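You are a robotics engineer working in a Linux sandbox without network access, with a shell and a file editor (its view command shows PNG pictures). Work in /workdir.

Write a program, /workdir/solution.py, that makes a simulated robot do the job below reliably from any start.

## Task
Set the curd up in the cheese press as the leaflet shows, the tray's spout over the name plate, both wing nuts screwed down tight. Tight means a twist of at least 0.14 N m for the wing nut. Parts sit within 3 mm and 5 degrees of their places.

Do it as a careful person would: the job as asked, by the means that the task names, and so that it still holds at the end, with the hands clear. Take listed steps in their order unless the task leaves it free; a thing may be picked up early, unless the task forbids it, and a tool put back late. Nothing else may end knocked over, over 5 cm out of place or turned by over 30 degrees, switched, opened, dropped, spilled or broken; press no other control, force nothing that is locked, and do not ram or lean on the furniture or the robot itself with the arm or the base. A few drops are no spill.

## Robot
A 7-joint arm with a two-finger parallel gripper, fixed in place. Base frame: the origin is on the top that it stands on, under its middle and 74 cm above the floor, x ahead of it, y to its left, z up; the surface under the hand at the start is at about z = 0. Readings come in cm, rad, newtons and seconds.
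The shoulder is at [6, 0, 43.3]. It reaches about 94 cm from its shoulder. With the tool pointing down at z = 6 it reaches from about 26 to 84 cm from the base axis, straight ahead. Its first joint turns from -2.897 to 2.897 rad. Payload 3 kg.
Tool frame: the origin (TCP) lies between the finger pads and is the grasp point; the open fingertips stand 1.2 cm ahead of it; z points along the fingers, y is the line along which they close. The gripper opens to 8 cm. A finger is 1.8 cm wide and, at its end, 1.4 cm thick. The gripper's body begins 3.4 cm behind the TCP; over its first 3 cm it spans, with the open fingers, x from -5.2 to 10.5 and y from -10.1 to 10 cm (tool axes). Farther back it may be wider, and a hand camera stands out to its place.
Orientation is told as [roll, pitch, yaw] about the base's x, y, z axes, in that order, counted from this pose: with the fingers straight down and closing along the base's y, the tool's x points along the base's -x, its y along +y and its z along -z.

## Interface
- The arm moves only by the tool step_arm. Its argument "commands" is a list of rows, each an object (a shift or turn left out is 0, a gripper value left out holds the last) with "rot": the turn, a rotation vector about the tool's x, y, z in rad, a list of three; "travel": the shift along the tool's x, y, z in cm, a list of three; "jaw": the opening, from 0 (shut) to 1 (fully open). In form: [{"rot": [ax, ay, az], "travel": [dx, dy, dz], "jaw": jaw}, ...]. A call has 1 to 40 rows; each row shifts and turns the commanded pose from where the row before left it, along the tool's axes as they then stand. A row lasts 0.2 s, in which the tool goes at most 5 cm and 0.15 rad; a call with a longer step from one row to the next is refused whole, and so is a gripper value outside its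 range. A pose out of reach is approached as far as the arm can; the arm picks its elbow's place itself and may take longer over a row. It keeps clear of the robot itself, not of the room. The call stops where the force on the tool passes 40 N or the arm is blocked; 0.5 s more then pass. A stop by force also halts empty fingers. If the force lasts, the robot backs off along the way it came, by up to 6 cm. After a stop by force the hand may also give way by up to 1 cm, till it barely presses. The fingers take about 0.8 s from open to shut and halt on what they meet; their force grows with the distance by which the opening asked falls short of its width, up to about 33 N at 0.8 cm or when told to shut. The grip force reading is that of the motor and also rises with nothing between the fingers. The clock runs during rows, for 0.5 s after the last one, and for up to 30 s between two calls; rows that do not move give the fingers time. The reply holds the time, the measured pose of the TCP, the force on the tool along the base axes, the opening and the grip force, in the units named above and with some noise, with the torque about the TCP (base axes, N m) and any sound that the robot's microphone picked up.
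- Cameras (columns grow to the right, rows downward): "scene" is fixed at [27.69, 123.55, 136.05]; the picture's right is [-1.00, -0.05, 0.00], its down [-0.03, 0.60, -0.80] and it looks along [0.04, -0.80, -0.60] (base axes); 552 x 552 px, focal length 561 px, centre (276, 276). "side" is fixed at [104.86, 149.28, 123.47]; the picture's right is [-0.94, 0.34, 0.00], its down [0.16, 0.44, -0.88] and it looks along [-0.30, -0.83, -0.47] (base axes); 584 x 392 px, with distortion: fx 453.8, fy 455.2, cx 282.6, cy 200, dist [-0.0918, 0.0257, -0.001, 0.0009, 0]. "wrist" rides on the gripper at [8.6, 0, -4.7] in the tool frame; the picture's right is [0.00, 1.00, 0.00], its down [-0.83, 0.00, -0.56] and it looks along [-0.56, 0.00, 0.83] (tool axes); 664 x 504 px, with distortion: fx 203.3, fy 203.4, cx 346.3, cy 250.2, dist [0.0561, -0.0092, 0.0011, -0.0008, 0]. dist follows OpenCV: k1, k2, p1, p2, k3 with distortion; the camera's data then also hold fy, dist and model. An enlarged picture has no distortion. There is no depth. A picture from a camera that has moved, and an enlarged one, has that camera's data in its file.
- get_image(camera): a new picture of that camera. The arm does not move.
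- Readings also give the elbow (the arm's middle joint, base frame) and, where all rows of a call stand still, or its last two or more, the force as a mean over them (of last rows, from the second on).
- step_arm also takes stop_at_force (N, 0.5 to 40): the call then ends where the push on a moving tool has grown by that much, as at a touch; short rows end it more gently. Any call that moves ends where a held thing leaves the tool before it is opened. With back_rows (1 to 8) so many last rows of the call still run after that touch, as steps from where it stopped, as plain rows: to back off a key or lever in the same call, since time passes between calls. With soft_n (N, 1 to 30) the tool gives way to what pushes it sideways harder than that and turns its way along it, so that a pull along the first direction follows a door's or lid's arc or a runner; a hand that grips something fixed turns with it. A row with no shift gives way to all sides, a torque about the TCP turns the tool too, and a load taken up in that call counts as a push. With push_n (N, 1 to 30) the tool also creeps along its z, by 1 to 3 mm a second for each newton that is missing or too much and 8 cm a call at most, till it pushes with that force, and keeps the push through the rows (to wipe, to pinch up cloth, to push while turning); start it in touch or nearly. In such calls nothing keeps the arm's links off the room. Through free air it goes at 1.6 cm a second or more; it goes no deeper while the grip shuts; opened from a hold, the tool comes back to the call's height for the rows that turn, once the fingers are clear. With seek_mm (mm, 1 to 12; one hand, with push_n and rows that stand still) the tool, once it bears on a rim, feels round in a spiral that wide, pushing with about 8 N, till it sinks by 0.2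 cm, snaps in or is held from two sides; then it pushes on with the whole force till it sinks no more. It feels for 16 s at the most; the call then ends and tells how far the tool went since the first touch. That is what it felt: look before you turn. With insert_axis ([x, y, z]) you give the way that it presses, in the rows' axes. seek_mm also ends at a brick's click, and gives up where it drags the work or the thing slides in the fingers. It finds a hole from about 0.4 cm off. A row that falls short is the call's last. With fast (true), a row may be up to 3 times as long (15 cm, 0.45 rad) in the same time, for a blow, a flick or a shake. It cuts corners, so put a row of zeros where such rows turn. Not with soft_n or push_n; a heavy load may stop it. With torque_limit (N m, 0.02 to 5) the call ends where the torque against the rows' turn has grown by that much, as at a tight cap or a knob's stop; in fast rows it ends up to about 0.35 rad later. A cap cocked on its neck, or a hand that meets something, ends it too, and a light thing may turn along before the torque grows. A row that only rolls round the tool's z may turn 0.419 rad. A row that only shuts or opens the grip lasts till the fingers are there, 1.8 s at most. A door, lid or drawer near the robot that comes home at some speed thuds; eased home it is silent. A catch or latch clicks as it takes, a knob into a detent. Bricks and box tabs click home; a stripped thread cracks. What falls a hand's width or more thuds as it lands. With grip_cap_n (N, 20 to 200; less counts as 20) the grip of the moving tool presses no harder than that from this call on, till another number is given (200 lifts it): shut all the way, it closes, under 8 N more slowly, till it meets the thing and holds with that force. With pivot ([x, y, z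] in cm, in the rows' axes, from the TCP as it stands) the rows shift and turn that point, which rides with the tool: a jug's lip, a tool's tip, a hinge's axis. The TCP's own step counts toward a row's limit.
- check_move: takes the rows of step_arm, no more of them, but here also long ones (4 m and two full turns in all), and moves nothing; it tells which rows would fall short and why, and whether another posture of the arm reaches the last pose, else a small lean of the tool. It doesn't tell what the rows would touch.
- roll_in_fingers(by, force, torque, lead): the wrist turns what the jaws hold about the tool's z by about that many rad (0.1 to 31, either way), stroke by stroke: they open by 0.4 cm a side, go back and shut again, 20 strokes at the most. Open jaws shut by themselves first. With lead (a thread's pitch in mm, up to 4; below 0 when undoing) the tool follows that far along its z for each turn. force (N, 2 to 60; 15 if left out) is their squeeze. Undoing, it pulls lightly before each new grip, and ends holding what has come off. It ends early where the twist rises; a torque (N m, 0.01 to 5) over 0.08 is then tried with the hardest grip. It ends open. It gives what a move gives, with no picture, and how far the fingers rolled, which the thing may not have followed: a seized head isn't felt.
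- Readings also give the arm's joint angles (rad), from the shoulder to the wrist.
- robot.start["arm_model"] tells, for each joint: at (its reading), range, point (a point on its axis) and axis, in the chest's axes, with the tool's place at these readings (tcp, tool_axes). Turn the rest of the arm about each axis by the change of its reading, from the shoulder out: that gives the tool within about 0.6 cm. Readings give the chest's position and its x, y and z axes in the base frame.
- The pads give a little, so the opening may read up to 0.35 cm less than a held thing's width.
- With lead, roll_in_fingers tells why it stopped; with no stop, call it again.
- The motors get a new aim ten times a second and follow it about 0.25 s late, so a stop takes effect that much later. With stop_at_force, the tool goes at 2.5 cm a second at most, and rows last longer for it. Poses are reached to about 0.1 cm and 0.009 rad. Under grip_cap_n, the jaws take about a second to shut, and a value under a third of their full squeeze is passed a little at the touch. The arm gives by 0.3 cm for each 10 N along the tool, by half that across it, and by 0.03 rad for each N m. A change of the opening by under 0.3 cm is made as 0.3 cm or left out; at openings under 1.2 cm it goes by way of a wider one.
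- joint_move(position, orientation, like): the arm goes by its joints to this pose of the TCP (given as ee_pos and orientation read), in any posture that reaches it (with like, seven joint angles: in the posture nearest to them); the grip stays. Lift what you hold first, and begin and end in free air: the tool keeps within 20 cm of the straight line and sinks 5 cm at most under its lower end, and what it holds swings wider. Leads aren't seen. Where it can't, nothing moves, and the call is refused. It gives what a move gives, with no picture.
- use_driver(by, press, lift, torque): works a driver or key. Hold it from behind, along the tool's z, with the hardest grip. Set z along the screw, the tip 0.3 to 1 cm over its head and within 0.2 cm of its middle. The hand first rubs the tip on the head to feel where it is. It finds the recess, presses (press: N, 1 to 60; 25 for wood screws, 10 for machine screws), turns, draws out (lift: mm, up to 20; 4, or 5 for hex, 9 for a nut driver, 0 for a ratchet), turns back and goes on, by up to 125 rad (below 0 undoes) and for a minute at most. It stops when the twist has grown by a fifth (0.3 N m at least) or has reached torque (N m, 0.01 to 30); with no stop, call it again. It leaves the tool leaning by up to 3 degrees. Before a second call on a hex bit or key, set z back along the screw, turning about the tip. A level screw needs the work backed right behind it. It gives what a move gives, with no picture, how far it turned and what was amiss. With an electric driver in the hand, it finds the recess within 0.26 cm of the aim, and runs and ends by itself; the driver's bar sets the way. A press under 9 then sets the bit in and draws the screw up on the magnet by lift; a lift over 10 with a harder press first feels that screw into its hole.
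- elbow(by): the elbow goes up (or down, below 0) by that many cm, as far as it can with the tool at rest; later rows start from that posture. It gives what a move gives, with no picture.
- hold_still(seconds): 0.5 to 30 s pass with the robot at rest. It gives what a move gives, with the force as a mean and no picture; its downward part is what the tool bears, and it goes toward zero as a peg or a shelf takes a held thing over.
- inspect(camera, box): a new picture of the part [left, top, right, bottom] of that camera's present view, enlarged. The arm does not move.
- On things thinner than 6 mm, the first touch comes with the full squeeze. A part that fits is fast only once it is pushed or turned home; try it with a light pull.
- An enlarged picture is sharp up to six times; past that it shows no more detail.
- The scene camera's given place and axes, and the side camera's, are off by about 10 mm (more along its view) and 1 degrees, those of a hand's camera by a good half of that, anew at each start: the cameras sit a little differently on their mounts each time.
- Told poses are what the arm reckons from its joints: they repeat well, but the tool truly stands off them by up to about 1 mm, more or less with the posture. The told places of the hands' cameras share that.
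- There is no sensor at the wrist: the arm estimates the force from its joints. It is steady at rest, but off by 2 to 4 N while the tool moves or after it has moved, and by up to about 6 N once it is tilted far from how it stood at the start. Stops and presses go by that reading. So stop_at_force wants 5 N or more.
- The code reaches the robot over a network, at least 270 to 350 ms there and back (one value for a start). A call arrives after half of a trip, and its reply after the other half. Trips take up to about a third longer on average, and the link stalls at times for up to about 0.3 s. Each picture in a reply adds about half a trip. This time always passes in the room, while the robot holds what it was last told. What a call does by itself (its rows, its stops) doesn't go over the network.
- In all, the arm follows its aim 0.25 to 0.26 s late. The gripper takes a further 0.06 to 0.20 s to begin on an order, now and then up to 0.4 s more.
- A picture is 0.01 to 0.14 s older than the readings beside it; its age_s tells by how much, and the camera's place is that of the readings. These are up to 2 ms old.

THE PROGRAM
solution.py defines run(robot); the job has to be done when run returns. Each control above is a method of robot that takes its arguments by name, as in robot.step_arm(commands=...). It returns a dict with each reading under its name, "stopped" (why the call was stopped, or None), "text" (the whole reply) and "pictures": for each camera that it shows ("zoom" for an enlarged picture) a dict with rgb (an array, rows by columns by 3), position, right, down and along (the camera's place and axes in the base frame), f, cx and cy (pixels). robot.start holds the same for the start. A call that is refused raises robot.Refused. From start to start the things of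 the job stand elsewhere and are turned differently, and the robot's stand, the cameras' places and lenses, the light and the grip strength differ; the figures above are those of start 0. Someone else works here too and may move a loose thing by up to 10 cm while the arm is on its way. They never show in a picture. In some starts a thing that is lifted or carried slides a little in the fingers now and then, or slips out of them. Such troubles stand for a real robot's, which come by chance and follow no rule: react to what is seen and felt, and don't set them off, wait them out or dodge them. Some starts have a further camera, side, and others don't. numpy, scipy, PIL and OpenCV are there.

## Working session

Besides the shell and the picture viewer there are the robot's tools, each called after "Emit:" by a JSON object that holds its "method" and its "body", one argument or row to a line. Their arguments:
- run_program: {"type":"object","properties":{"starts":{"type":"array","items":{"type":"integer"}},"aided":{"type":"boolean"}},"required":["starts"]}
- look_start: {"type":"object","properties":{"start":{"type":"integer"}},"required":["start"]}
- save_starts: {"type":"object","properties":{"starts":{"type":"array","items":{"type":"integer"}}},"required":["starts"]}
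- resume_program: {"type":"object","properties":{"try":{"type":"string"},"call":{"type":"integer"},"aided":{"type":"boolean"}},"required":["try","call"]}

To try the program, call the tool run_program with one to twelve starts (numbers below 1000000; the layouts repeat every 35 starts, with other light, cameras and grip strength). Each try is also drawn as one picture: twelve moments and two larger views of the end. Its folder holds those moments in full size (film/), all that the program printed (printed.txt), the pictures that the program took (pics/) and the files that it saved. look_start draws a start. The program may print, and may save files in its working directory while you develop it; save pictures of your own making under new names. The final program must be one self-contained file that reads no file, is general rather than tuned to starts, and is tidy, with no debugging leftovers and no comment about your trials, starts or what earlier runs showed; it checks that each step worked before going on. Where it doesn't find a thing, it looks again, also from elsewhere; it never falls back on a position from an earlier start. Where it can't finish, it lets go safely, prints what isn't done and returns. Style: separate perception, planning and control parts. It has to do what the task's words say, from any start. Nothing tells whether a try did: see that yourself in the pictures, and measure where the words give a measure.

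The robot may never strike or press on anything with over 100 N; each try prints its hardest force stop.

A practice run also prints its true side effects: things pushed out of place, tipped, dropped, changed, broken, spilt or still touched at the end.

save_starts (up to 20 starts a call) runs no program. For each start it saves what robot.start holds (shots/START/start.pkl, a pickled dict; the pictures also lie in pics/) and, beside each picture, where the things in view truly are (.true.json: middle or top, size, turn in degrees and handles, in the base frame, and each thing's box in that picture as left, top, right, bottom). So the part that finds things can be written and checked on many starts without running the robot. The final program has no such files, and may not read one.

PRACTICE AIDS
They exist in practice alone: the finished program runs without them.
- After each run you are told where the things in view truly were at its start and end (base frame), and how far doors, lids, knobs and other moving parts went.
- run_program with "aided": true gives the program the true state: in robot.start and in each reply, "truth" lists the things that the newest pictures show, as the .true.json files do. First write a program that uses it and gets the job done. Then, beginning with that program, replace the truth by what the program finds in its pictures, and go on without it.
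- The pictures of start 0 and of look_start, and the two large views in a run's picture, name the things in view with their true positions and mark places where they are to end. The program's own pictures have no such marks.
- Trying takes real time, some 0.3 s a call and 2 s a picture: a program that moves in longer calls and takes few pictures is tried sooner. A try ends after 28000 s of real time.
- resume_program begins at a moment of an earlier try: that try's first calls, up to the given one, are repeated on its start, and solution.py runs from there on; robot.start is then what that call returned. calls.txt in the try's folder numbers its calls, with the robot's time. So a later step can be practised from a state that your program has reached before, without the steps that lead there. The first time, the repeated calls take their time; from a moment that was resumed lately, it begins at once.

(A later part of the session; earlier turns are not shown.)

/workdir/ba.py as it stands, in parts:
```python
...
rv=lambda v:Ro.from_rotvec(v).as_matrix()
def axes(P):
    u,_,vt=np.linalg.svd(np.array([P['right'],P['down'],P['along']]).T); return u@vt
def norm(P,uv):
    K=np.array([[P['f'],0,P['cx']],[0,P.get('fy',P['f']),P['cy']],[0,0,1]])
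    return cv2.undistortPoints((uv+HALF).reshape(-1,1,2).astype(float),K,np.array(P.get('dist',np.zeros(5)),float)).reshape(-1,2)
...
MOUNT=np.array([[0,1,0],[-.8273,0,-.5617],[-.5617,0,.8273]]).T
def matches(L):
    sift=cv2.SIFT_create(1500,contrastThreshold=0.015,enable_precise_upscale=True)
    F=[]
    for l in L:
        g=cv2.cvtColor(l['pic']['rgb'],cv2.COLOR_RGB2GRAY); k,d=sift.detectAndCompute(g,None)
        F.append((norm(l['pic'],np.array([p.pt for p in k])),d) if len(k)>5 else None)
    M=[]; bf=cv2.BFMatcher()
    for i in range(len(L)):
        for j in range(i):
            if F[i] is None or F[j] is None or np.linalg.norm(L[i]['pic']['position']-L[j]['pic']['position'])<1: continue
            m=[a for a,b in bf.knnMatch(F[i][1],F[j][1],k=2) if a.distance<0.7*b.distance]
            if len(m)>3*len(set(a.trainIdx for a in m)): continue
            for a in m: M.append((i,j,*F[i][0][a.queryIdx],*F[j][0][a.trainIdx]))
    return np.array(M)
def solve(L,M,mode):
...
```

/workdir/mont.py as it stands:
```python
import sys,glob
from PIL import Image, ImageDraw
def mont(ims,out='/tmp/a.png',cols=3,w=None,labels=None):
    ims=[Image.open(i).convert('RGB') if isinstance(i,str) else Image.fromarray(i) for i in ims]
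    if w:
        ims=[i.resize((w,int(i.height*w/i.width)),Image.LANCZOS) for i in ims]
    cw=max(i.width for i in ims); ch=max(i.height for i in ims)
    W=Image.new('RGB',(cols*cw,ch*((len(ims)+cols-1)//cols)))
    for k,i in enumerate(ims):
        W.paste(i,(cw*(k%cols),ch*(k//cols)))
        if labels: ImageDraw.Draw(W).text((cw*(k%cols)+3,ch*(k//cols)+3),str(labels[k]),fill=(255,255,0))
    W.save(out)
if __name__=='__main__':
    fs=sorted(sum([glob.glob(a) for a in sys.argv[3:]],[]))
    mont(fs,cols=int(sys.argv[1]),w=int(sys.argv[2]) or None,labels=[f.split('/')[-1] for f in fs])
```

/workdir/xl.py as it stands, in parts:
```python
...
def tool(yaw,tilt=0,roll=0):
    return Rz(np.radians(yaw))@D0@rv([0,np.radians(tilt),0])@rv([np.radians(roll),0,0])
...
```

View /tmp/a.png

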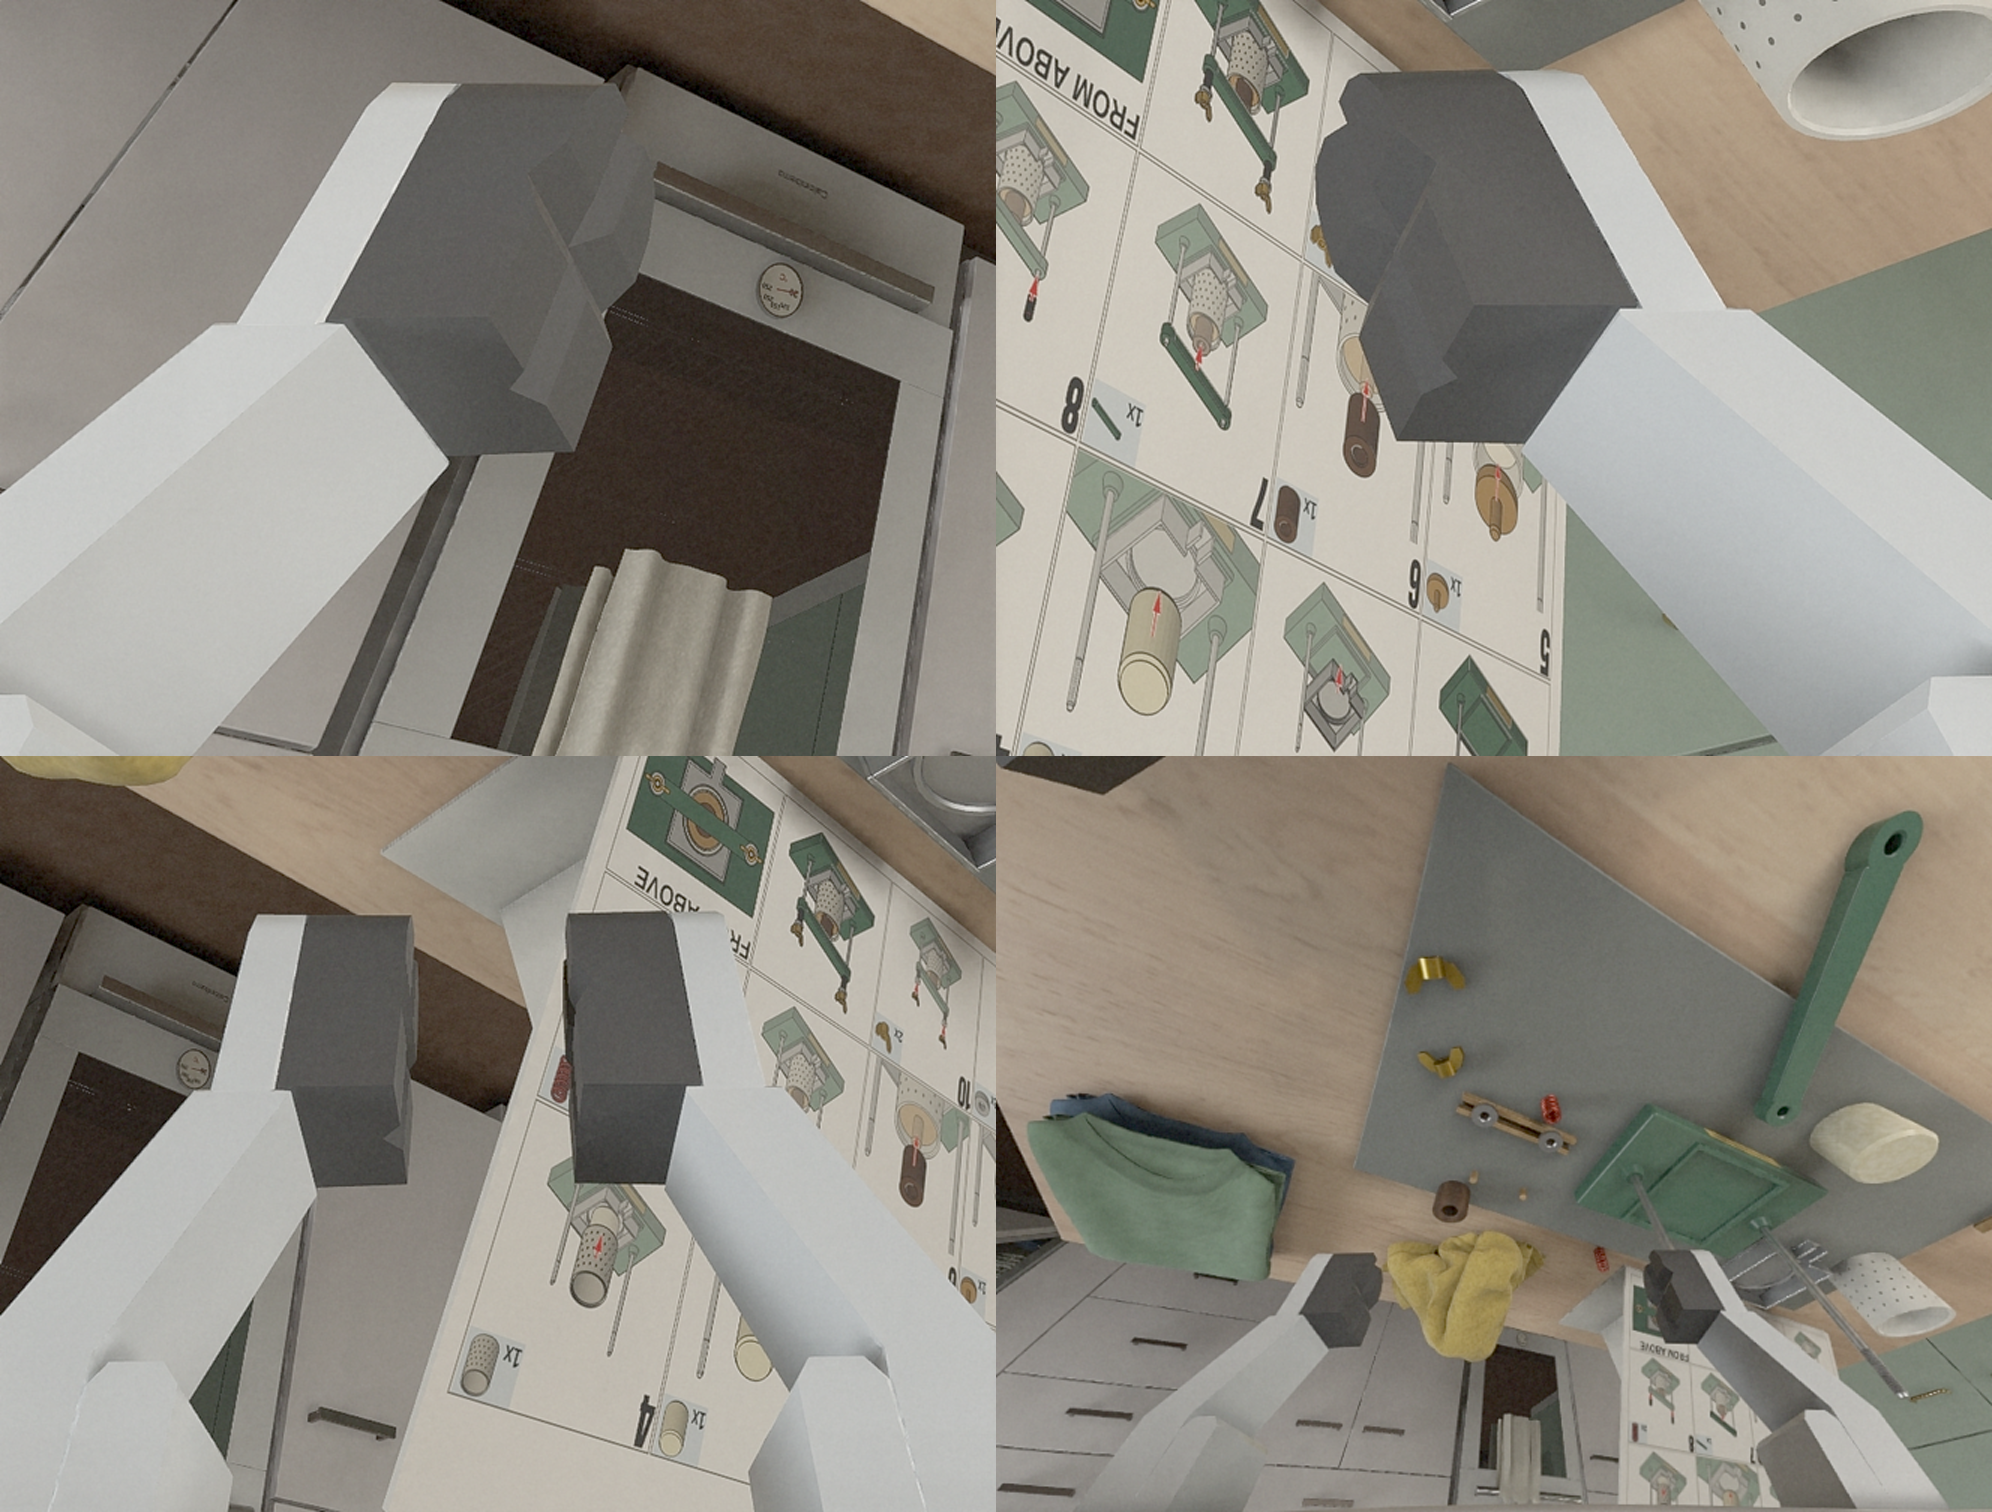

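```bash
cd /workdir; cat > tri_f.py <<'EOF'
from ba import *
L=pickle.load(open('runs/005_start4/log.pkl','rb'))
obs={(1,-1):dict(A=(327,319),B=(430,124),C=(343,323),D=(448,457),E=(492,317),F=(575,451),G=(238,323),H=(362,113),I=(390,84),J=(460,84),K=(617,84),N=(531,177)),
(3,-1):dict(A=(274,330),C=(288,335),D=(316,431),E=(408,330),F=(407,428),G=(213,335),H=(243,186),I=(256,159),J=(305,158),K=(411,158)),
(2,1):dict(A=(642,306),C=(625,309),D=(528,443),E=(476,305),F=(400,440),G=(730,309),I=(584,73),J=(501,71),K=(361,73),N=(440,159)),
(3,1):dict(A=(701,329),C=(688,333),D=(665,429),E=(568,329),F=(576,427),G=(763,333),I=(722,157),J=(673,156),K=(567,157))}
names='ACDEFGIJKN'
def res(x):
    A=MOUNT@rv(x[:3]); C=np.array([8.57,0,-4.63])+MOUNT@x[3:6]; r=[]
    X=x[6:].reshape(-1,3)
    for (i,s),o in obs.items():
        P=L[i]['pic']
        for k,n in enumerate(names):
            if n in o:
                q=A.T@(np.array([X[k,0],s*(X[k,1]+L[i]['width']/2),X[k,2]])-C)
                r+=list(P['f']*q[:2]/q[2]+[P['cx'],P['cy']]-np.array(o[n])/1.5)
    r+=[(x[0]-0)*1e3,(X[3,0]+X[4,0])*100,(x[4]+.226)*10,(x[5]-.539)*10]
    return np.array(r)
x=np.r_[np.zeros(6),np.tile([.9,.5,0],len(names))]
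o=least_squares(res,x); print(np.degrees(o.x[:3]).round(3),o.x[3:6].round(3),np.std(o.fun))
for n,p in zip(names,o.x[6:].reshape(-1,3)): print(n,p.round(3))
for l in L:
    if 'dist' in l['pic']: print(np.degrees(Ro.from_matrix((l['R']@MOUNT).T@axes(l['pic'])).as_rotvec()).round(2),end=' ')
EOF
python3 tri_f.py
```

```text
[-0.003 -0.013  0.465] [ 0.105 -0.127  0.606] 0.872686269055402
A [ 0.781  0.926 -0.344]
C [ 0.786  0.815 -0.371]
D [-0.929  0.797 -0.368]
E [ 1.    -0.139 -0.447]
F [-0.999  0.008 -0.316]
G [ 0.82   1.392 -0.388]
I [0.715 1.416 1.23 ]
J [0.576 0.99  1.336]
K [ 0.495 -0.003  1.384]
N [0.408 0.338 0.767]
[ 0.   -0.11 -0.  ] [ 0.17 -0.02 -0.1 ] [0.07 0.03 0.07] [-0.14 -0.02  0.14] [0.03 0.07 0.04] [-0.01  0.    0.01] [ 0.03 -0.   -0.03] [-0.06 -0.12 -0.02] [-0.03 -0.13 -0.01] [ 0.   -0.08  0.07] [ 0.02 -0.13  0.05] [ 0.06 -0.04  0.04] 
```

```bash
mkdir -p /workdir/src; cd /workdir; cat > src/a_geometry.py <<'EOF'
"""Sets the curd up in the cheese press as the leaflet shows.

Lengths are in cm and angles in rad. The file has five parts: geometry, the shapes
of the things, perception, planning and control.
"""
import itertools

import cv2
import numpy as np
from scipy import ndimage
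from scipy.spatial import ConvexHull
from scipy.spatial.transform import Rotation

# ======================================================================================
# Geometry
# ======================================================================================

X, Y, Z = np.eye(3)
DEG = np.pi / 180
FINGERS_DOWN = np.diag([-1.0, 1.0, -1.0])


def unit(v):
    v = np.asarray(v, float)
    return v / np.maximum(np.linalg.norm(v, axis=-1, keepdims=True), 1e-12)


def turn(rotvec):
    return cv2.Rodrigues(np.asarray(rotvec, float))[0]


def rotvec(matrix):
    return Rotation.from_matrix(matrix).as_rotvec()


def angle(a, b):
    return float(np.arctan2(np.linalg.norm(np.cross(a, b)), np.dot(a, b)))


def swing(a, b):
    """The smallest rotation that takes direction a to direction b."""
    axis = np.cross(a, b)
    if np.linalg.norm(axis) < 1e-9:
        axis = np.cross(a, X if abs(a[0]) < 0.9 else Y)
    return turn(unit(axis) * angle(a, b))


def tool_axes(yaw, tilt=0.0):
    """Fingers down, turned by yaw, then tilted about the line along which they close.

    A positive tilt raises the hand's camera.
    """
    return turn(Z * yaw) @ FINGERS_DOWN @ turn(Y * tilt)


class Pose:
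    def __init__(self, p=(0.0, 0.0, 0.0), R=None):
        self.p = np.array(p, float)
        self.R = np.eye(3) if R is None else np.array(R, float)

    def __matmul__(self, other):
        return Pose(self.p + self.R @ other.p, self.R @ other.R)

    def __call__(self, points):
        return np.asarray(points, float) @ self.R.T + self.p

    def local(self, points):
        return (np.asarray(points, float) - self.p) @ self.R

    def inv(self):
        return Pose(-self.p @ self.R, self.R.T)

    def shifted(self, by):
        return Pose(self.p + by, self.R)

    def nudged(self, twist):
        """Shifted by twist[:3] and turned about its own origin by twist[3:] (outer axes)."""
        return Pose(self.p + twist[:3], turn(twist[3:]) @ self.R)

    def twist_from(self, other):
        return np.r_[self.p - other.p, rotvec(self.R @ other.R.T)]

    def towards(self, other, share):
        return self.nudged(share * other.twist_from(self))

    @property
    def axis(self):
        return self.R[:, 2]


class Tube:
    """An upright cylinder, with a bore if one is given."""

    def __init__(self, radius, bottom, top, bore=0.0, at=(0.0, 0.0)):
        self.radius, self.bottom, self.top, self.bore = radius, bottom, top, bore
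        self.at = np.array(at, float)
        a = np.linspace(0, 2 * np.pi, 24, endpoint=False)
        rim = self.at + radius * np.c_[np.cos(a), np.sin(a)]
        self.corners = np.vstack([np.c_[rim, np.full(len(a), z)] for z in (bottom, top)])

    def distance(self, points):
        r = np.linalg.norm(points[..., :2] - self.at, axis=-1)
        side = np.maximum(r - self.radius, self.bore - r) if self.bore else r - self.radius
        end = np.maximum(points[..., 2] - self.top, self.bottom - points[..., 2])
        outside = np.hypot(np.maximum(side, 0), np.maximum(end, 0))
        return outside + np.minimum(np.maximum(side, end), 0)

    def hides(self, points, eye, skin):
        ray = eye - points
        dz = np.where(np.abs(ray[:, 2]) < 1e-9, 1e-9, ray[:, 2])
        t0, t1 = (self.bottom + skin - points[:, 2]) / dz, (self.top - skin - points[:, 2]) / dz
        enter, leave = self._crossing(points, ray, self.radius - skin)
        enter = np.maximum(np.maximum(enter, np.minimum(t0, t1)), 0)
        leave = np.minimum(np.minimum(leave, np.maximum(t0, t1)), 1)
        hidden = enter < leave
        if self.bore:
            bore_in, bore_out = self._crossing(points, ray, self.bore + skin)
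            hidden &= (enter < bore_in) | (leave > bore_out)
        return hidden

    def _crossing(self, points, ray, radius):
        q = points[:, :2] - self.at
        a = (ray[:, :2] ** 2).sum(1) + 1e-12
        b = (q * ray[:, :2]).sum(1)
        root = np.sqrt(np.maximum(b * b - a * ((q ** 2).sum(1) - radius ** 2), 0))
        return (-b - root) / a, (-b + root) / a


class Hull:
    """The convex body spanned by some corners."""

    def __init__(self, corners):
        self.corners = np.array(corners, float)
        self.planes = np.unique(ConvexHull(self.corners).equations.round(6), axis=0)

    def distance(self, points):
        return (points @ self.planes[:, :3].T + self.planes[:, 3]).max(-1)

    def hides(self, points, eye, skin):
        height = points @ self.planes[:, :3].T + self.planes[:, 3] + skin
        rate = (eye - points) @ self.planes[:, :3].T
        rate = np.where(np.abs(rate) < 1e-9, 1e-9, rate)
        t = -height / rate
        enter = np.maximum(np.where(rate < 0, t, 0).max(1), 0)
        return enter < np.minimum(np.where(rate > 0, t, 1).min(1), 1)


def box(xs, ys, zs):
    return Hull(list(itertools.product(xs, ys, zs)))


def loop(corners):
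    return list(zip(corners, list(corners[1:]) + [corners[0]]))


def rectangle(half_x, half_y, z):
    return loop([(-half_x, -half_y, z), (half_x, -half_y, z),
                 (half_x, half_y, z), (-half_x, half_y, z)])


class Shape:
    """A thing's solid pieces, and the edges by which a picture shows it.

    lines are pairs of ends; rings are (radius, z, x, y); walls are upright cylinders
    (radius, bottom, top, x, y), whose outline depends on where they are seen from.
    """

    def __init__(self, solids, lines=(), rings=(), walls=(), step=0.2):
        self.solids, self.walls, self.step = solids, walls, step
        points, tangents = [np.zeros((0, 3))], [np.zeros((0, 3))]
        for a, b in np.array(lines, float).reshape(-1, 2, 3):
            shares = self._shares(np.linalg.norm(b - a))
            points.append(a + shares[:, None] * (b - a))
            tangents.append(np.tile(unit(b - a), (len(shares), 1)))
        for radius, z, x, y in rings:
            a = 2 * np.pi * self._shares(2 * np.pi * radius, least=12)
            points.append(np.c_[x + radius * np.cos(a), y + radius * np.sin(a), z + 0 * a])
            tangents.append(np.c_[-np.sin(a), np.cos(a), 0 * a])
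        self.points, self.tangents = np.vstack(points), np.vstack(tangents)
        self.corners = np.vstack([s.corners for s in solids])
        self.middle = (self.corners.min(0) + self.corners.max(0)) / 2
        self.reach = np.linalg.norm(self.corners - self.middle, axis=1).max()

    def _shares(self, length, least=1):
        count = max(least, int(round(length / self.step)))
        return (np.arange(count) + 0.5) / count

    def distance(self, points):
        return np.min([s.distance(points) for s in self.solids], axis=0)

    def hides(self, points, eye, skin=0.015):
        return np.any([s.hides(points, eye, skin) for s in self.solids], axis=0)

    def edges(self, eye):
        """Points along all edges, their directions, and which of them the eye can see."""
        points, tangents = [self.points], [self.tangents]
        for radius, bottom, top, x, y in self.walls:
            toward = eye[:2] - (x, y)
            spread = np.arccos(min(1.0, radius / max(np.linalg.norm(toward), 1e-6)))
            z = bottom + (top - bottom) * self._shares(top - bottom)
            for a in np.arctan2(toward[1], toward[0]) + np.array([-spread, spread]):
                points.append(np.c_[x + radius * np.cos(a) + 0 * z,
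                                    y + radius * np.sin(a) + 0 * z, z])
                tangents.append(np.tile(Z, (len(z), 1)))
        points, tangents = np.vstack(points), np.vstack(tangents)
        return points, tangents, ~self.hides(points, eye)


class Body:
    """A shape at a pose."""

    def __init__(self, shape, pose):
        self.shape, self.pose = shape, pose

    @property
    def middle(self):
        return self.pose(self.shape.middle)

    def distance(self, points):
        return self.shape.distance(self.pose.local(points))

    def hides(self, points, eye, skin=-0.03):
        return self.shape.hides(self.pose.local(points), self.pose.local(eye), skin)

    def lowest(self):
        return self.pose(self.shape.corners)[:, 2].min()

EOF
cat > dev.py <<'EOF'
"""dev tools for measuring shapes"""
import sys,pickle,glob
for f in sorted(glob.glob('/workdir/src/[a-c]_*.py')): exec(compile(open(f).read(),f,'exec'))
from mont import mont
from scipy.optimize import least_squares
np.set_printoptions(precision=3,suppress=True,linewidth=160)
def overlay(view,bodies,crop=True,scale=1,others=(),pad=20,size=480):
    im=np.ascontiguousarray((255*np.clip(view.rgb/255.,0,1)**.7).astype(np.uint8)); U=[]
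    for b in bodies:
        P,T,vis=b.shape.edges(b.pose.local(view.eye.p)); W=b.pose(P[vis])
        for o in others: W=W[~o.hides(W,view.eye.p)]
        uv=view.project(W); U.append(uv[view.inside(uv,0)])
    U=np.vstack(U)
    lo=np.zeros(2);hi=np.array(im.shape[1::-1],float)
    if crop and len(U):
        c=(U.min(0)+U.max(0))/2; h=(U.max(0)-U.min(0)).max()/2+pad; lo=c-h; hi=c+h
    s=size/(hi-lo)[0]
    M=np.array([[s,0,-lo[0]*s],[0,s,-lo[1]*s]]); im=cv2.warpAffine(im,M,(size,int((hi-lo)[1]*s+.5)),flags=cv2.INTER_CUBIC)
    for u in (U-lo)*s: cv2.circle(im,(int(u[0]*16),int(u[1]*16)),16,(255,0,255),-1,cv2.LINE_AA,4)
    return im
EOF
cat > src/c_view.py <<'EOF'

# ======================================================================================
# Perception: pictures, and shapes fitted to their edges
# ======================================================================================

CAMERA_IN_TOOL = Pose([8.57, 0.0, -4.63], turn(Y * -34.2 * DEG) @ turn(Z * 90 * DEG))


def camera_pose(picture):
    u, _, vt = np.linalg.svd(np.array([picture[k] for k in ("right", "down", "along")]).T)
    return Pose(picture["position"], u @ vt)


class View:
    """A picture without distortion, and where its camera stood."""

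    def __init__(self, picture, correction=None, opening=8.0):
        self.f = np.array([picture["f"], picture.get("fy", picture["f"])], float)
        self.centre = np.array([picture["cx"], picture["cy"]], float) - 0.5
        self.rgb = np.ascontiguousarray(picture["rgb"])
        if "dist" in picture:
            lens = np.array([[self.f[0], 0, self.centre[0]], [0, self.f[1], self.centre[1]],
                             [0, 0, 1]])
            self.rgb = cv2.undistort(self.rgb, lens, np.array(picture["dist"], float))
        self.size = np.array(self.rgb.shape[1::-1])
        self.told = camera_pose(picture)
        self.eye = self.told @ (correction or Pose())
        self.tool = self.told @ CAMERA_IN_TOOL.inv()
        self.opening = opening
        self._blurred = {}

    def project(self, points, eye=None):
        q = (eye or self.eye).local(points)
        return self.centre + self.f * q[..., :2] / np.maximum(q[..., 2:], 1e-3)

    def ray(self, pixels):
        q = (np.asarray(pixels, float) - self.centre) / self.f
        return unit(np.concatenate([q, np.ones_like(q[..., :1])], -1) @ self.eye.R.T)

    def on_level(self, pixels, z):
        ray = self.ray(pixels)
        return self.eye.p + ray * (z - self.eye.p[2]) / np.minimum(ray[..., 2:], -1e-3)

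    def inside(self, pixels, border=3):
        return ((pixels >= border) & (pixels <= self.size - 1 - border)).all(-1)

    def pixels_per_cm(self, point):
        return self.f[0] / max(self.eye.local(point)[2], 1.0)

    def blurred(self, sigma):
        """Logarithmic brightness and boosted colour, so that edges count alike in shade."""
        sigma = round(sigma * 2) / 2
        if sigma not in self._blurred:
            rgb = cv2.GaussianBlur(self.rgb.astype(np.float32), (0, 0), sigma)
            log = np.log(rgb + 14.0)
            grey = log.mean(-1, keepdims=True)
            self._blurred[sigma] = 0.6 * grey + 1.6 * (log - grey)
        return self._blurred[sigma]


def sample(image, pixels):
    pixels = np.asarray(pixels, np.float32)
    return cv2.remap(image, pixels[..., 0], pixels[..., 1], cv2.INTER_LINEAR,
                     borderMode=cv2.BORDER_REPLICATE)


def nearest_edges(view, pixels, normals, span):
    """Seeks an edge within span pixels along each normal: (offset, trust from 0 to 1)."""
    pitch = max(0.7, span / 8)
    count = int(np.ceil(span / pitch)) + 2
    offsets = pitch * np.arange(-count, count + 1)
    image = view.blurred(max(1.0, 0.8 * pitch))
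    across = pixels[:, None] + offsets[None, :, None] * normals[:, None]
    along = (normals[:, ::-1] * (-1, 1))[:, None] * max(2.0, 1.3 * pitch)
    strips = [sample(image, across + k * along) for k in (-1, 0, 1)]
    profile = sum(strips) / 3
    reach = max(1.0, 0.8 * pitch) / pitch
    slope = np.linalg.norm(profile[:, 2:] - profile[:, :-2], axis=-1) * reach
    skew = np.linalg.norm(strips[2] - strips[0], axis=-1)[:, 1:-1] / np.linalg.norm(
        along, axis=-1) * pitch * reach
    left, mid, right = slope[:, :-2], slope[:, 1:-1], slope[:, 2:]
    offsets = offsets[2:-2]
    trust = mid ** 2 / (mid ** 2 + 0.035 ** 2) / (1 + (skew[:, 1:-1] / (0.45 * mid + 1e-6)) ** 4)
    trust *= (mid >= left) & (mid > right)
    best = (trust * mid ** 0.3 * np.exp(-0.5 * (offsets / (0.7 * span)) ** 2)).argmax(1)
    pick = np.arange(len(pixels)), best
    bend = np.minimum(left[pick] - 2 * mid[pick] + right[pick], -1e-9)
    fine = np.clip(0.5 * (left[pick] - right[pick]) / bend, -0.5, 0.5)
    return offsets[best] + pitch * fine, trust[pick]


class Match:
    """Edge points of a body paired with the edges found beside them in one view."""

    def __init__(self, view, body, span, screens=()):
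        points, tangents, seen = body.shape.edges(body.pose.local(view.eye.p))
        world = body.pose(points)
        pixels = view.project(world)
        ahead = view.project(body.pose(points + 0.01 * tangents)) - pixels
        scale = view.pixels_per_cm(body.middle)
        seen &= view.inside(pixels) & (np.linalg.norm(ahead, axis=1) > 0.002 * scale)
        for screen in screens:
            seen[seen] = ~screen.hides(world[seen], view.eye.p)
        self.view, self.seen, self.points = view, seen, points[seen]
        self.normals = unit(ahead[seen])[:, ::-1] * (-1, 1)
        self.span = max(2.0, span * scale)
        self.offset = self.trust = np.zeros(0)
        if seen.any():
            self.offset, self.trust = nearest_edges(view, pixels[seen], self.normals, self.span)
        self.targets = pixels[seen] + self.offset[:, None] * self.normals

    def misses(self, pose, eye=None):
        pixels = self.view.project(pose(self.points), eye)
        return ((pixels - self.targets) * self.normals).sum(1)

EOF
cat > meas1.py <<'EOF'
from dev import *
L=pickle.load(open('runs/005_start4/log.pkl','rb'))
cal=Pose([.10,-.15,.58],turn(np.array([0,.02,.45])*DEG))
print(CAMERA_IN_TOOL.R.T)
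V=lambda tag:[View(l['pic'],cal) for l in L if l['tag']==tag]
def bed(t=3.6,fo=5.7,fi=5.2,fh=.5,px=8.5,pr=.4,top=18.3,th=15.5):
    return Shape([box((-11,11),(-6.5,6.5),(1.2,t))]+[Tube(pr,t,top,at=(s*px,0)) for s in(-1,1)]+[box((-fo,fo),(s*fi,s*fo),(t,t+fh)) for s in (-1,1)]+[box((s*fi,s*fo),(-fo,fo),(t,t+fh)) for s in (-1,1)],
      lines=rectangle(11,6.5,t)+rectangle(11,6.5,1.2)+rectangle(fo,fo,t+fh)+rectangle(fi,fi,t+fh)+rectangle(fo,fo,t)+rectangle(fi,fi,t),
      rings=[(pr,top,s*px,0) for s in(-1,1)]+[(pr,th,s*px,0) for s in(-1,1)],walls=[(pr,t+1,top,s*px,0) for s in(-1,1)],step=.5)
B=Body(bed(),Pose([53.39,12.37,0],turn(Z*-135*DEG)))
vs=V('bed')[:3]+V('post')[1:3]+V('tray')[:1]
mont([overlay(v,[B],size=640) for v in vs],cols=3)
EOF
python3 meas1.py
```

```text
[[ 0.     1.     0.   ]
 [-0.827  0.    -0.562]
 [-0.562  0.     0.827]]
```

View /tmp/a.png

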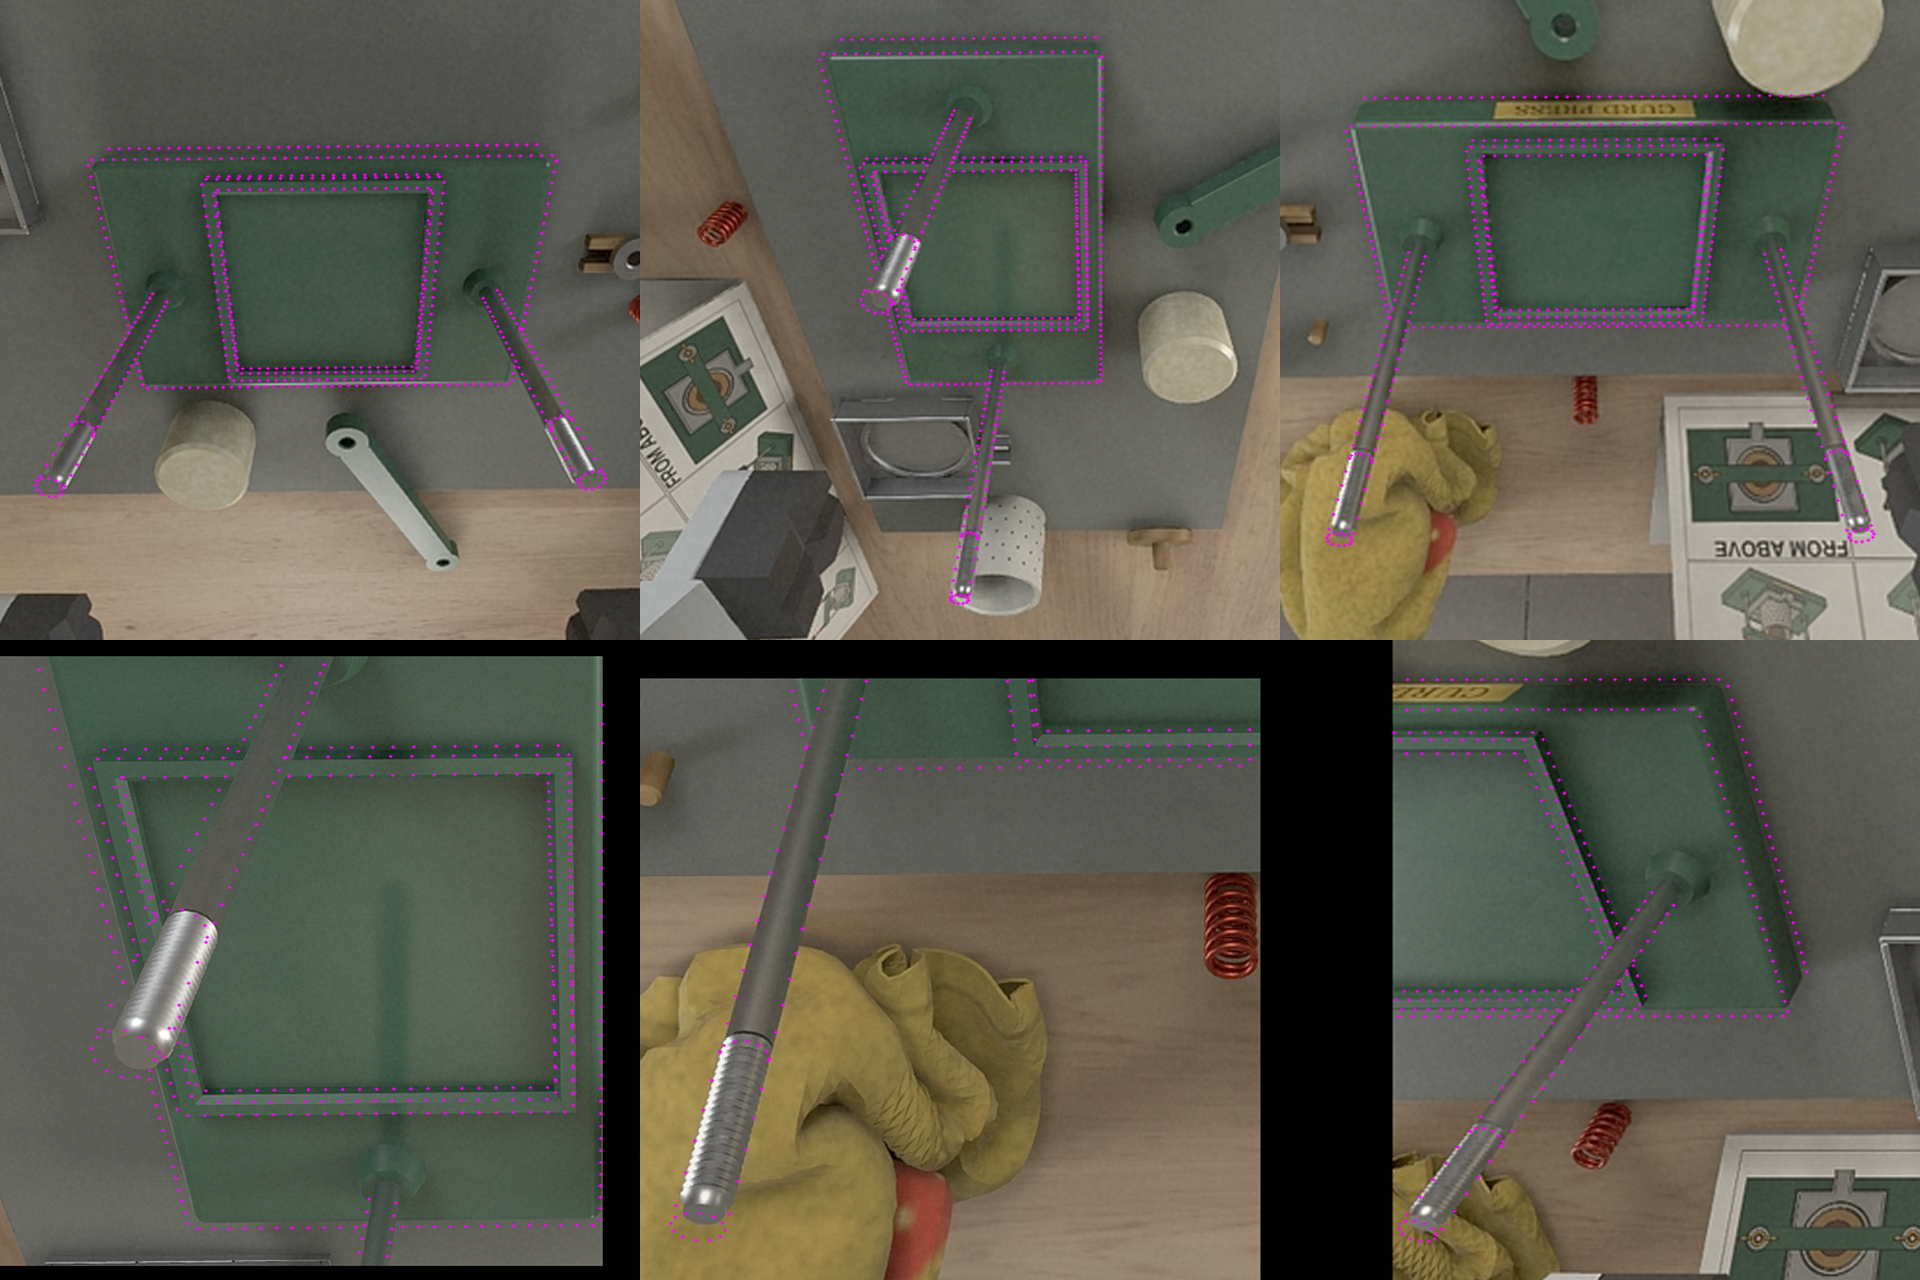

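```bash
cd /workdir; cat >> dev.py <<'EOF'
_cnt={}
class Frozen:
    """freeze sample counts while differentiating"""
    seq=None; i=0; rec=False
def _shares(self,length,least=1):
    if Frozen.seq is not None and not Frozen.rec:
        c=Frozen.seq[Frozen.i]; Frozen.i+=1
    else:
        c=max(least,int(round(length/self.step)))
        if Frozen.rec: Frozen.seq.append(c)
    return (np.arange(c)+.5)/c
Shape._shares=_shares
def measure(build,x0,free,spans=(.3,.15,.08,.05,.04,.04),verbose=True):
    """build(params)-> list of (view, eye pose, body, screens)"""
    x=dict(x0)
    for span in spans:
        Frozen.seq=[];Frozen.rec=True
        items=build(x); Ms=[]
        for v,eye,b,scr in items:
            v.eye=eye; Ms.append(Match(v,b,span,scr))
        Frozen.rec=False
        def res(d):
            Frozen.i=0; y=dict(x)
            for k,dd in zip(free,d): y[k]=x[k]+dd
            r=[]
            for (v,eye,b,scr),m in zip(build(y),Ms):
                P=b.shape.edges(b.pose.local(eye.p))[0][m.seen]
                r.append(((v.project(b.pose(P),eye)-m.targets)*m.normals).sum(1))
            return np.concatenate(r)
        tr=np.concatenate([m.trust for m in Ms]); sc=np.concatenate([np.full(len(m.trust),max(.6,m.span/4)) for m in Ms])
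        r0=res(np.zeros(len(free))); J=np.array([(res(np.eye(len(free))[k]*1e-3)-r0)/1e-3 for k in range(len(free))]).T
        d=np.zeros(len(free))
        for _ in range(15):
            r=r0+J@d; w=tr/(1+(r/sc)**2)**2
            H=J.T@(w[:,None]*J)+np.eye(len(free))*10; d=-np.linalg.solve(H,J.T@(w*r0))
        for k,dd in zip(free,d): x[k]+=dd
        Frozen.seq=None
    sd=np.sqrt(np.diag(np.linalg.inv(H)))
    if verbose: print('support',round(w.sum()/len(w),2),' '.join(f'{k}={x[k]:.3f}({s:.3f})' for k,s in zip(free,sd)))
    return x
def calof(x,s=''): return Pose([x['tx'+s],x['ty'+s],x['tz'+s]],turn(np.array([x['rx'+s],x['ry'+s],x['rz'+s]])*DEG))
def poseof(x,s=''): return Pose([x['x'+s],x['y'+s],x['z'+s]],turn(np.array([x['a'+s],x['b'+s],0])*DEG)@turn(Z*x['yaw'+s]*DEG))
EOF
cat > meas1.py <<'EOF'
from dev import *
L=pickle.load(open('runs/005_start4/log.pkl','rb'))
V=lambda *tags:[View(l['pic']) for l in L if l['tag'] in tags]
def bed(x):
    t,fo,fi,ft,fh,px,pr,top,th,tr,tip=[x[k] for k in 't fo fi ft fh px pr top th tr tip'.split()]
    S=(-1,1)
    return Shape([box((-11,11),(-6.5,6.5),(1.2,t))]+[Tube(pr,t,top-.15,at=(s*px,0)) for s in S]+[box((-fo,fo),(s*fi,s*fo),(t,fh-.1)) for s in S]+[box((s*fi,s*fo),(-fo,fo),(t,fh-.1)) for s in S],
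      lines=rectangle(x['bx'],x['by'],t-.1)+rectangle(fo,fo,fh)+rectangle(ft,ft,fh)+rectangle(fo,fo,t)+rectangle(fi,fi,t),
      rings=[(tip,top,s*px,0) for s in S]+[(pr,th,s*px,0) for s in S],walls=[(pr,t+1.2,th,s*px,0) for s in S]+[(tr,th,top-.2,s*px,0) for s in S],step=.25)
x=dict(t=3.6,fo=5.7,fi=5.1,ft=5.3,fh=4.1,px=8.5,pr=.4,top=18.3,th=15.4,tr=.38,tip=.27,bx=10.9,by=6.4,x=53.39,y=12.37,z=0,a=0,b=0,yaw=-135,tx=.1,ty=-.15,tz=.58,rx=0,ry=0,rz=.45)
vs=V('bed','post','bar')+V('tray')[:1]
def build(x):
    B=Body(bed(x),poseof(x)); c=calof(x); return [(v,v.told@c,B,()) for v in vs]
x=measure(build,x,'x y z yaw tx ty tz rx ry rz'.split(),spans=(.3,.2,.1))
x=measure(build,x,'x y z yaw tx ty tz rx ry rz t fo fi ft fh pr th tr tip bx by px'.split(),spans=(.1,.1,.07,.05,.05))
mont([overlay(v,[b],size=640) for v,e,b,s in [build(x)[i] for i in (0,1,4,7,10,12)]],cols=3)
for v in vs: v.told.p[:]=v.told.p
for l,v in zip([l for l in L if l['tag'] in('bed','post','bar')]+[l for l in L if l['tag']=='tray'][:1],vs): v.told.p[:]=l['p']+v.tool.R@CAMERA_IN_TOOL.p
x=measure(build,x,'x y z yaw tx ty tz rx ry rz'.split(),spans=(.3,.2,.1))
x=measure(build,x,'x y z yaw tx ty tz rx ry rz t fo fi ft fh pr th tr tip bx by px'.split(),spans=(.1,.1,.07,.05,.05))
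EOF
python3 meas1.py
```

```text
support 0.47 x=53.353(0.002) y=12.470(0.002) z=0.095(0.028) yaw=-135.061(0.024) tx=0.114(0.010) ty=-0.177(0.019) tz=0.398(0.023) rx=-0.122(0.022) ry=0.025(0.018) rz=0.407(0.017)
support 0.48 x=53.348(0.003) y=12.476(0.002) z=0.067(0.028) yaw=-135.089(0.024) tx=0.147(0.010) ty=-0.179(0.018) tz=0.449(0.025) rx=-0.124(0.025) ry=-0.026(0.019) rz=0.448(0.016) t=3.605(0.014) fo=5.699(0.003) fi=5.068(0.004) ft=5.273(0.003) fh=4.119(0.013) pr=0.389(0.002) th=15.408(0.015) tr=0.389(0.003) tip=0.148(0.015) bx=10.900(0.316) by=6.400(0.316) px=8.488(0.003)
support 0.48 x=53.380(0.002) y=12.367(0.002) z=0.072(0.027) yaw=-135.087(0.022) tx=0.116(0.008) ty=-0.179(0.017) tz=0.461(0.022) rx=-0.112(0.017) ry=0.008(0.015) rz=0.448(0.016)
support 0.47 x=53.380(0.003) y=12.366(0.002) z=0.103(0.029) yaw=-135.086(0.025) tx=0.117(0.010) ty=-0.158(0.019) tz=0.447(0.026) rx=-0.102(0.025) ry=0.004(0.019) rz=0.452(0.017) t=3.599(0.014) fo=5.698(0.003) fi=5.068(0.004) ft=5.272(0.003) fh=4.112(0.013) pr=0.390(0.002) th=15.404(0.015) tr=0.399(0.003) tip=0.151(0.014) bx=10.900(0.316) by=6.400(0.316) px=8.484(0.003)
```

```bash
cd /workdir; python3 - <<'EOF'
s=open('src/c_view.py').read()
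s=s.replace('''    def __init__(self, picture, correction=None, opening=8.0):''','''    def __init__(self, picture, tool=None, correction=None, opening=8.0):''')
s=s.replace('''        self.told = camera_pose(picture)
        self.eye = self.told @ (correction or Pose())
        self.tool = self.told @ CAMERA_IN_TOOL.inv()
''','''        self.tool = tool
        self.told = tool @ CAMERA_IN_TOOL if tool else camera_pose(picture)
        self.eye = self.told @ (correction or Pose())
''')
open('src/c_view.py','w').write(s)
EOF
cat >> dev.py <<'EOF'
def lview(l,cal=None):
    return View(l['pic'],Pose(l['p'],camera_pose(l['pic']).R@CAMERA_IN_TOOL.R.T),cal,l['width'])
EOF
cat > meas2.py <<'EOF'
from dev import *
L=pickle.load(open('runs/005_start4/log.pkl','rb'))
cal=Pose([.117,-.16,.47],turn(np.array([-.1,0,.45])*DEG))
V=lambda *tags:[lview(l,cal) for l in L if l['tag'] in tags]
S=(-1,1); out=[]
def run(name,shape,x,vs,pose,free,show=(0,1)):
    def build(x):
        B=Body(shape(x),poseof(x)); return [(v,v.told@cal,B,()) for v in vs]
    print(name); x=measure(build,x,pose.split(),spans=(.4,.3,.2,.15,.1),verbose=False)
    x=measure(build,x,(pose+' '+free).split(),spans=(.2,.15,.1,.1,.07,.05,.05))
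    out.extend(overlay(v,[b],size=480,pad=8) for v,e,b,s in [build(x)[i] for i in show]); return x
P=lambda x,y,z,yaw=0,a=0,b=0:dict(x=x,y=y,z=z,yaw=yaw,a=a,b=b)
def tray(x):
    o,i,h,ro,ri,rh,so,si,sl,sh=[x[k] for k in 'o i h ro ri rh so si sl sh'.split()]
    so_=[box((-o,o),(-o,o),(0,.2)),box((-o,o),(i,o),(0,h)),Tube(ro,0,rh,ri)]+[b for s in S for b in(box((s*i,s*o),(-o,o),(0,h)),box((s*si,s*o),(-o,-i),(0,h)),box((s*si,s*so),(-sl,-o),(0,sh)))]
    li=[]
    for w in (o,i): li+=[((-w,w,h),(w,w,h))]+[l for s in S for l in [((s*w,-w,h),(s*w,w,h)),((s*w,-w,h),(s*si,-w,h))]]
    li+=[((s*w,-o,sh),(s*w,-sl,sh)) for s in S for w in (so,si)]+rectangle(o,o,0)+[((-so,-sl,0),(so,-sl,0))]
    return Shape(so_,li,[(ro,rh,0,0),(ri,rh,0,0)])
run('tray',tray,dict(P(73.15,20.85,1.2,-135),o=5,i=4.8,h=2.2,ro=4.2,ri=3.95,rh=.6,so=1.1,si=.9,sl=7.4,sh=1.4),V('tray'),'x y z yaw','o i h ro ri rh so si sl sh')
def mould(x): return Shape([Tube(x['r'],0,x['h'],x['b1'])],rings=[(x['r'],0,0,0),(x['r'],x['h'],0,0),(x['b1'],x['h'],0,0)],walls=[(x['r'],0,x['h'],0,0)])
run('mould',mould,dict(P(77.3,33.2,1.2),r=3.7,h=6.6,b1=3.3),V('mould'),'x y z a b','r h b1')
def curd(x): return Shape([Tube(x['r'],0,x['h1']),Tube(x['r2'],0,x['h'])],rings=[(x['r'],0,0,0),(x['r'],x['h1'],0,0),(x['r2'],x['h'],0,0)],walls=[(x['r'],0,x['h1'],0,0)])
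run('curd',curd,dict(P(50.6,26.4,1.2),r=2.9,h=4.8,h1=4.5,r2=2.6),V('curd'),'x y z a b','r h h1 r2',show=(0,2))
def foll(x): return Shape([Tube(x['r'],0,x['h']),Tube(x['p'],0,x['t']-.1)],rings=[(x['r'],0,0,0),(x['r'],x['h'],0,0),(x['p2'],x['t'],0,0),(x['p'],x['h'],0,0)],walls=[(x['r'],0,x['h'],0,0),(x['p'],x['h'],x['t']-.2,0,0)],step=.15)
run('foll',foll,dict(P(69.1,45.2,1.1,0,-15.5,15.5),r=3.1,h=1.0,p=.8,p2=.65,t=3.2),V('foll'),'x y z a b','r h p p2 t')
def block(x): return Shape([Tube(x['r'],0,x['h'],x['b1'])],rings=[(x['r'],0,0,0),(x['r'],x['h'],0,0),(x['b1'],x['h'],0,0)],walls=[(x['r'],0,x['h'],0,0)],step=.1)
run('block',block,dict(P(46.2,-12.9,1.2),r=1.8,h=2.8,b1=.95),V('block'),'x y z a b','r h b1')
run('washer',block,dict(P(42.07,-.35,2.0),r=1.2,h=.5,b1=.5),V('wash'),'x y z a b','r h b1')
def bar(x):
    w,h,r,bo,h2=[x[k] for k in 'w h r bo h2'.split()]
    return Shape([box((-7.6,7.6),(-w,w),(0,h2))]+[Tube(r,0,h,bo,(s*8.5,0)) for s in S],lines=[((-7.5,s*w,z),(7.5,s*w,z)) for s in S for z in(0,h2)],rings=[(q,z,s*8.5,0) for s in S for q,z in((r,0),(r,h),(bo,h))],walls=[(r,0,h,s*8.5,0) for s in S])
run('bar',bar,dict(P(36.7,21.6,1.2,163,-2.3,-7.6),w=1.1,h=1.4,h2=1.4,r=1.4,bo=.55),V('bar'),'x y z a b yaw','w h h2 r bo',show=(1,2,3,0))
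mont(out,cols=4)
EOF
python3 meas2.py
```

```text
tray
support 0.52 x=73.079(0.007) y=20.884(0.006) z=1.603(0.018) yaw=-135.071(0.050) o=4.998(0.004) i=4.659(0.005) h=1.795(0.016) ro=4.111(0.008) ri=3.775(0.008) rh=0.312(0.018) so=1.000(0.014) si=0.923(0.014) sl=7.251(0.023) sh=0.821(0.039)
mould
support 0.64 x=77.212(0.009) y=33.120(0.006) z=1.302(0.015) a=-0.067(0.065) b=0.278(0.088) r=3.691(0.003) h=6.547(0.015) b1=3.360(0.006)
curd
support 0.5 x=50.553(0.005) y=26.313(0.005) z=1.545(0.011) a=-0.136(0.079) b=0.075(0.078) r=2.899(0.002) h=4.466(0.012) h1=4.172(0.012) r2=2.589(0.004)
foll
support 0.61 x=69.112(0.006) y=45.146(0.004) z=1.276(0.011) a=-15.714(0.104) b=15.564(0.106) r=3.076(0.003) h=0.829(0.008) p=0.798(0.005) p2=0.586(0.009) t=3.013(0.012)
block
support 0.41 x=46.115(0.003) y=-12.947(0.002) z=1.224(0.008) a=0.087(0.065) b=-0.006(0.072) r=1.893(0.001) h=2.731(0.009) b1=0.849(0.003)
washer
support 0.42 x=42.043(0.003) y=-0.391(0.003) z=1.997(0.008) a=0.504(0.236) b=0.179(0.193) r=1.198(0.002) h=0.495(0.009) b1=0.398(0.006)
bar
support 0.53 x=36.759(0.007) y=21.547(0.006) z=1.308(0.017) a=-5.195(0.230) b=-5.388(0.101) yaw=163.106(0.037) w=1.193(0.005) h=1.246(0.023) h2=1.144(0.021) r=1.377(0.006) bo=0.435(0.013)
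```

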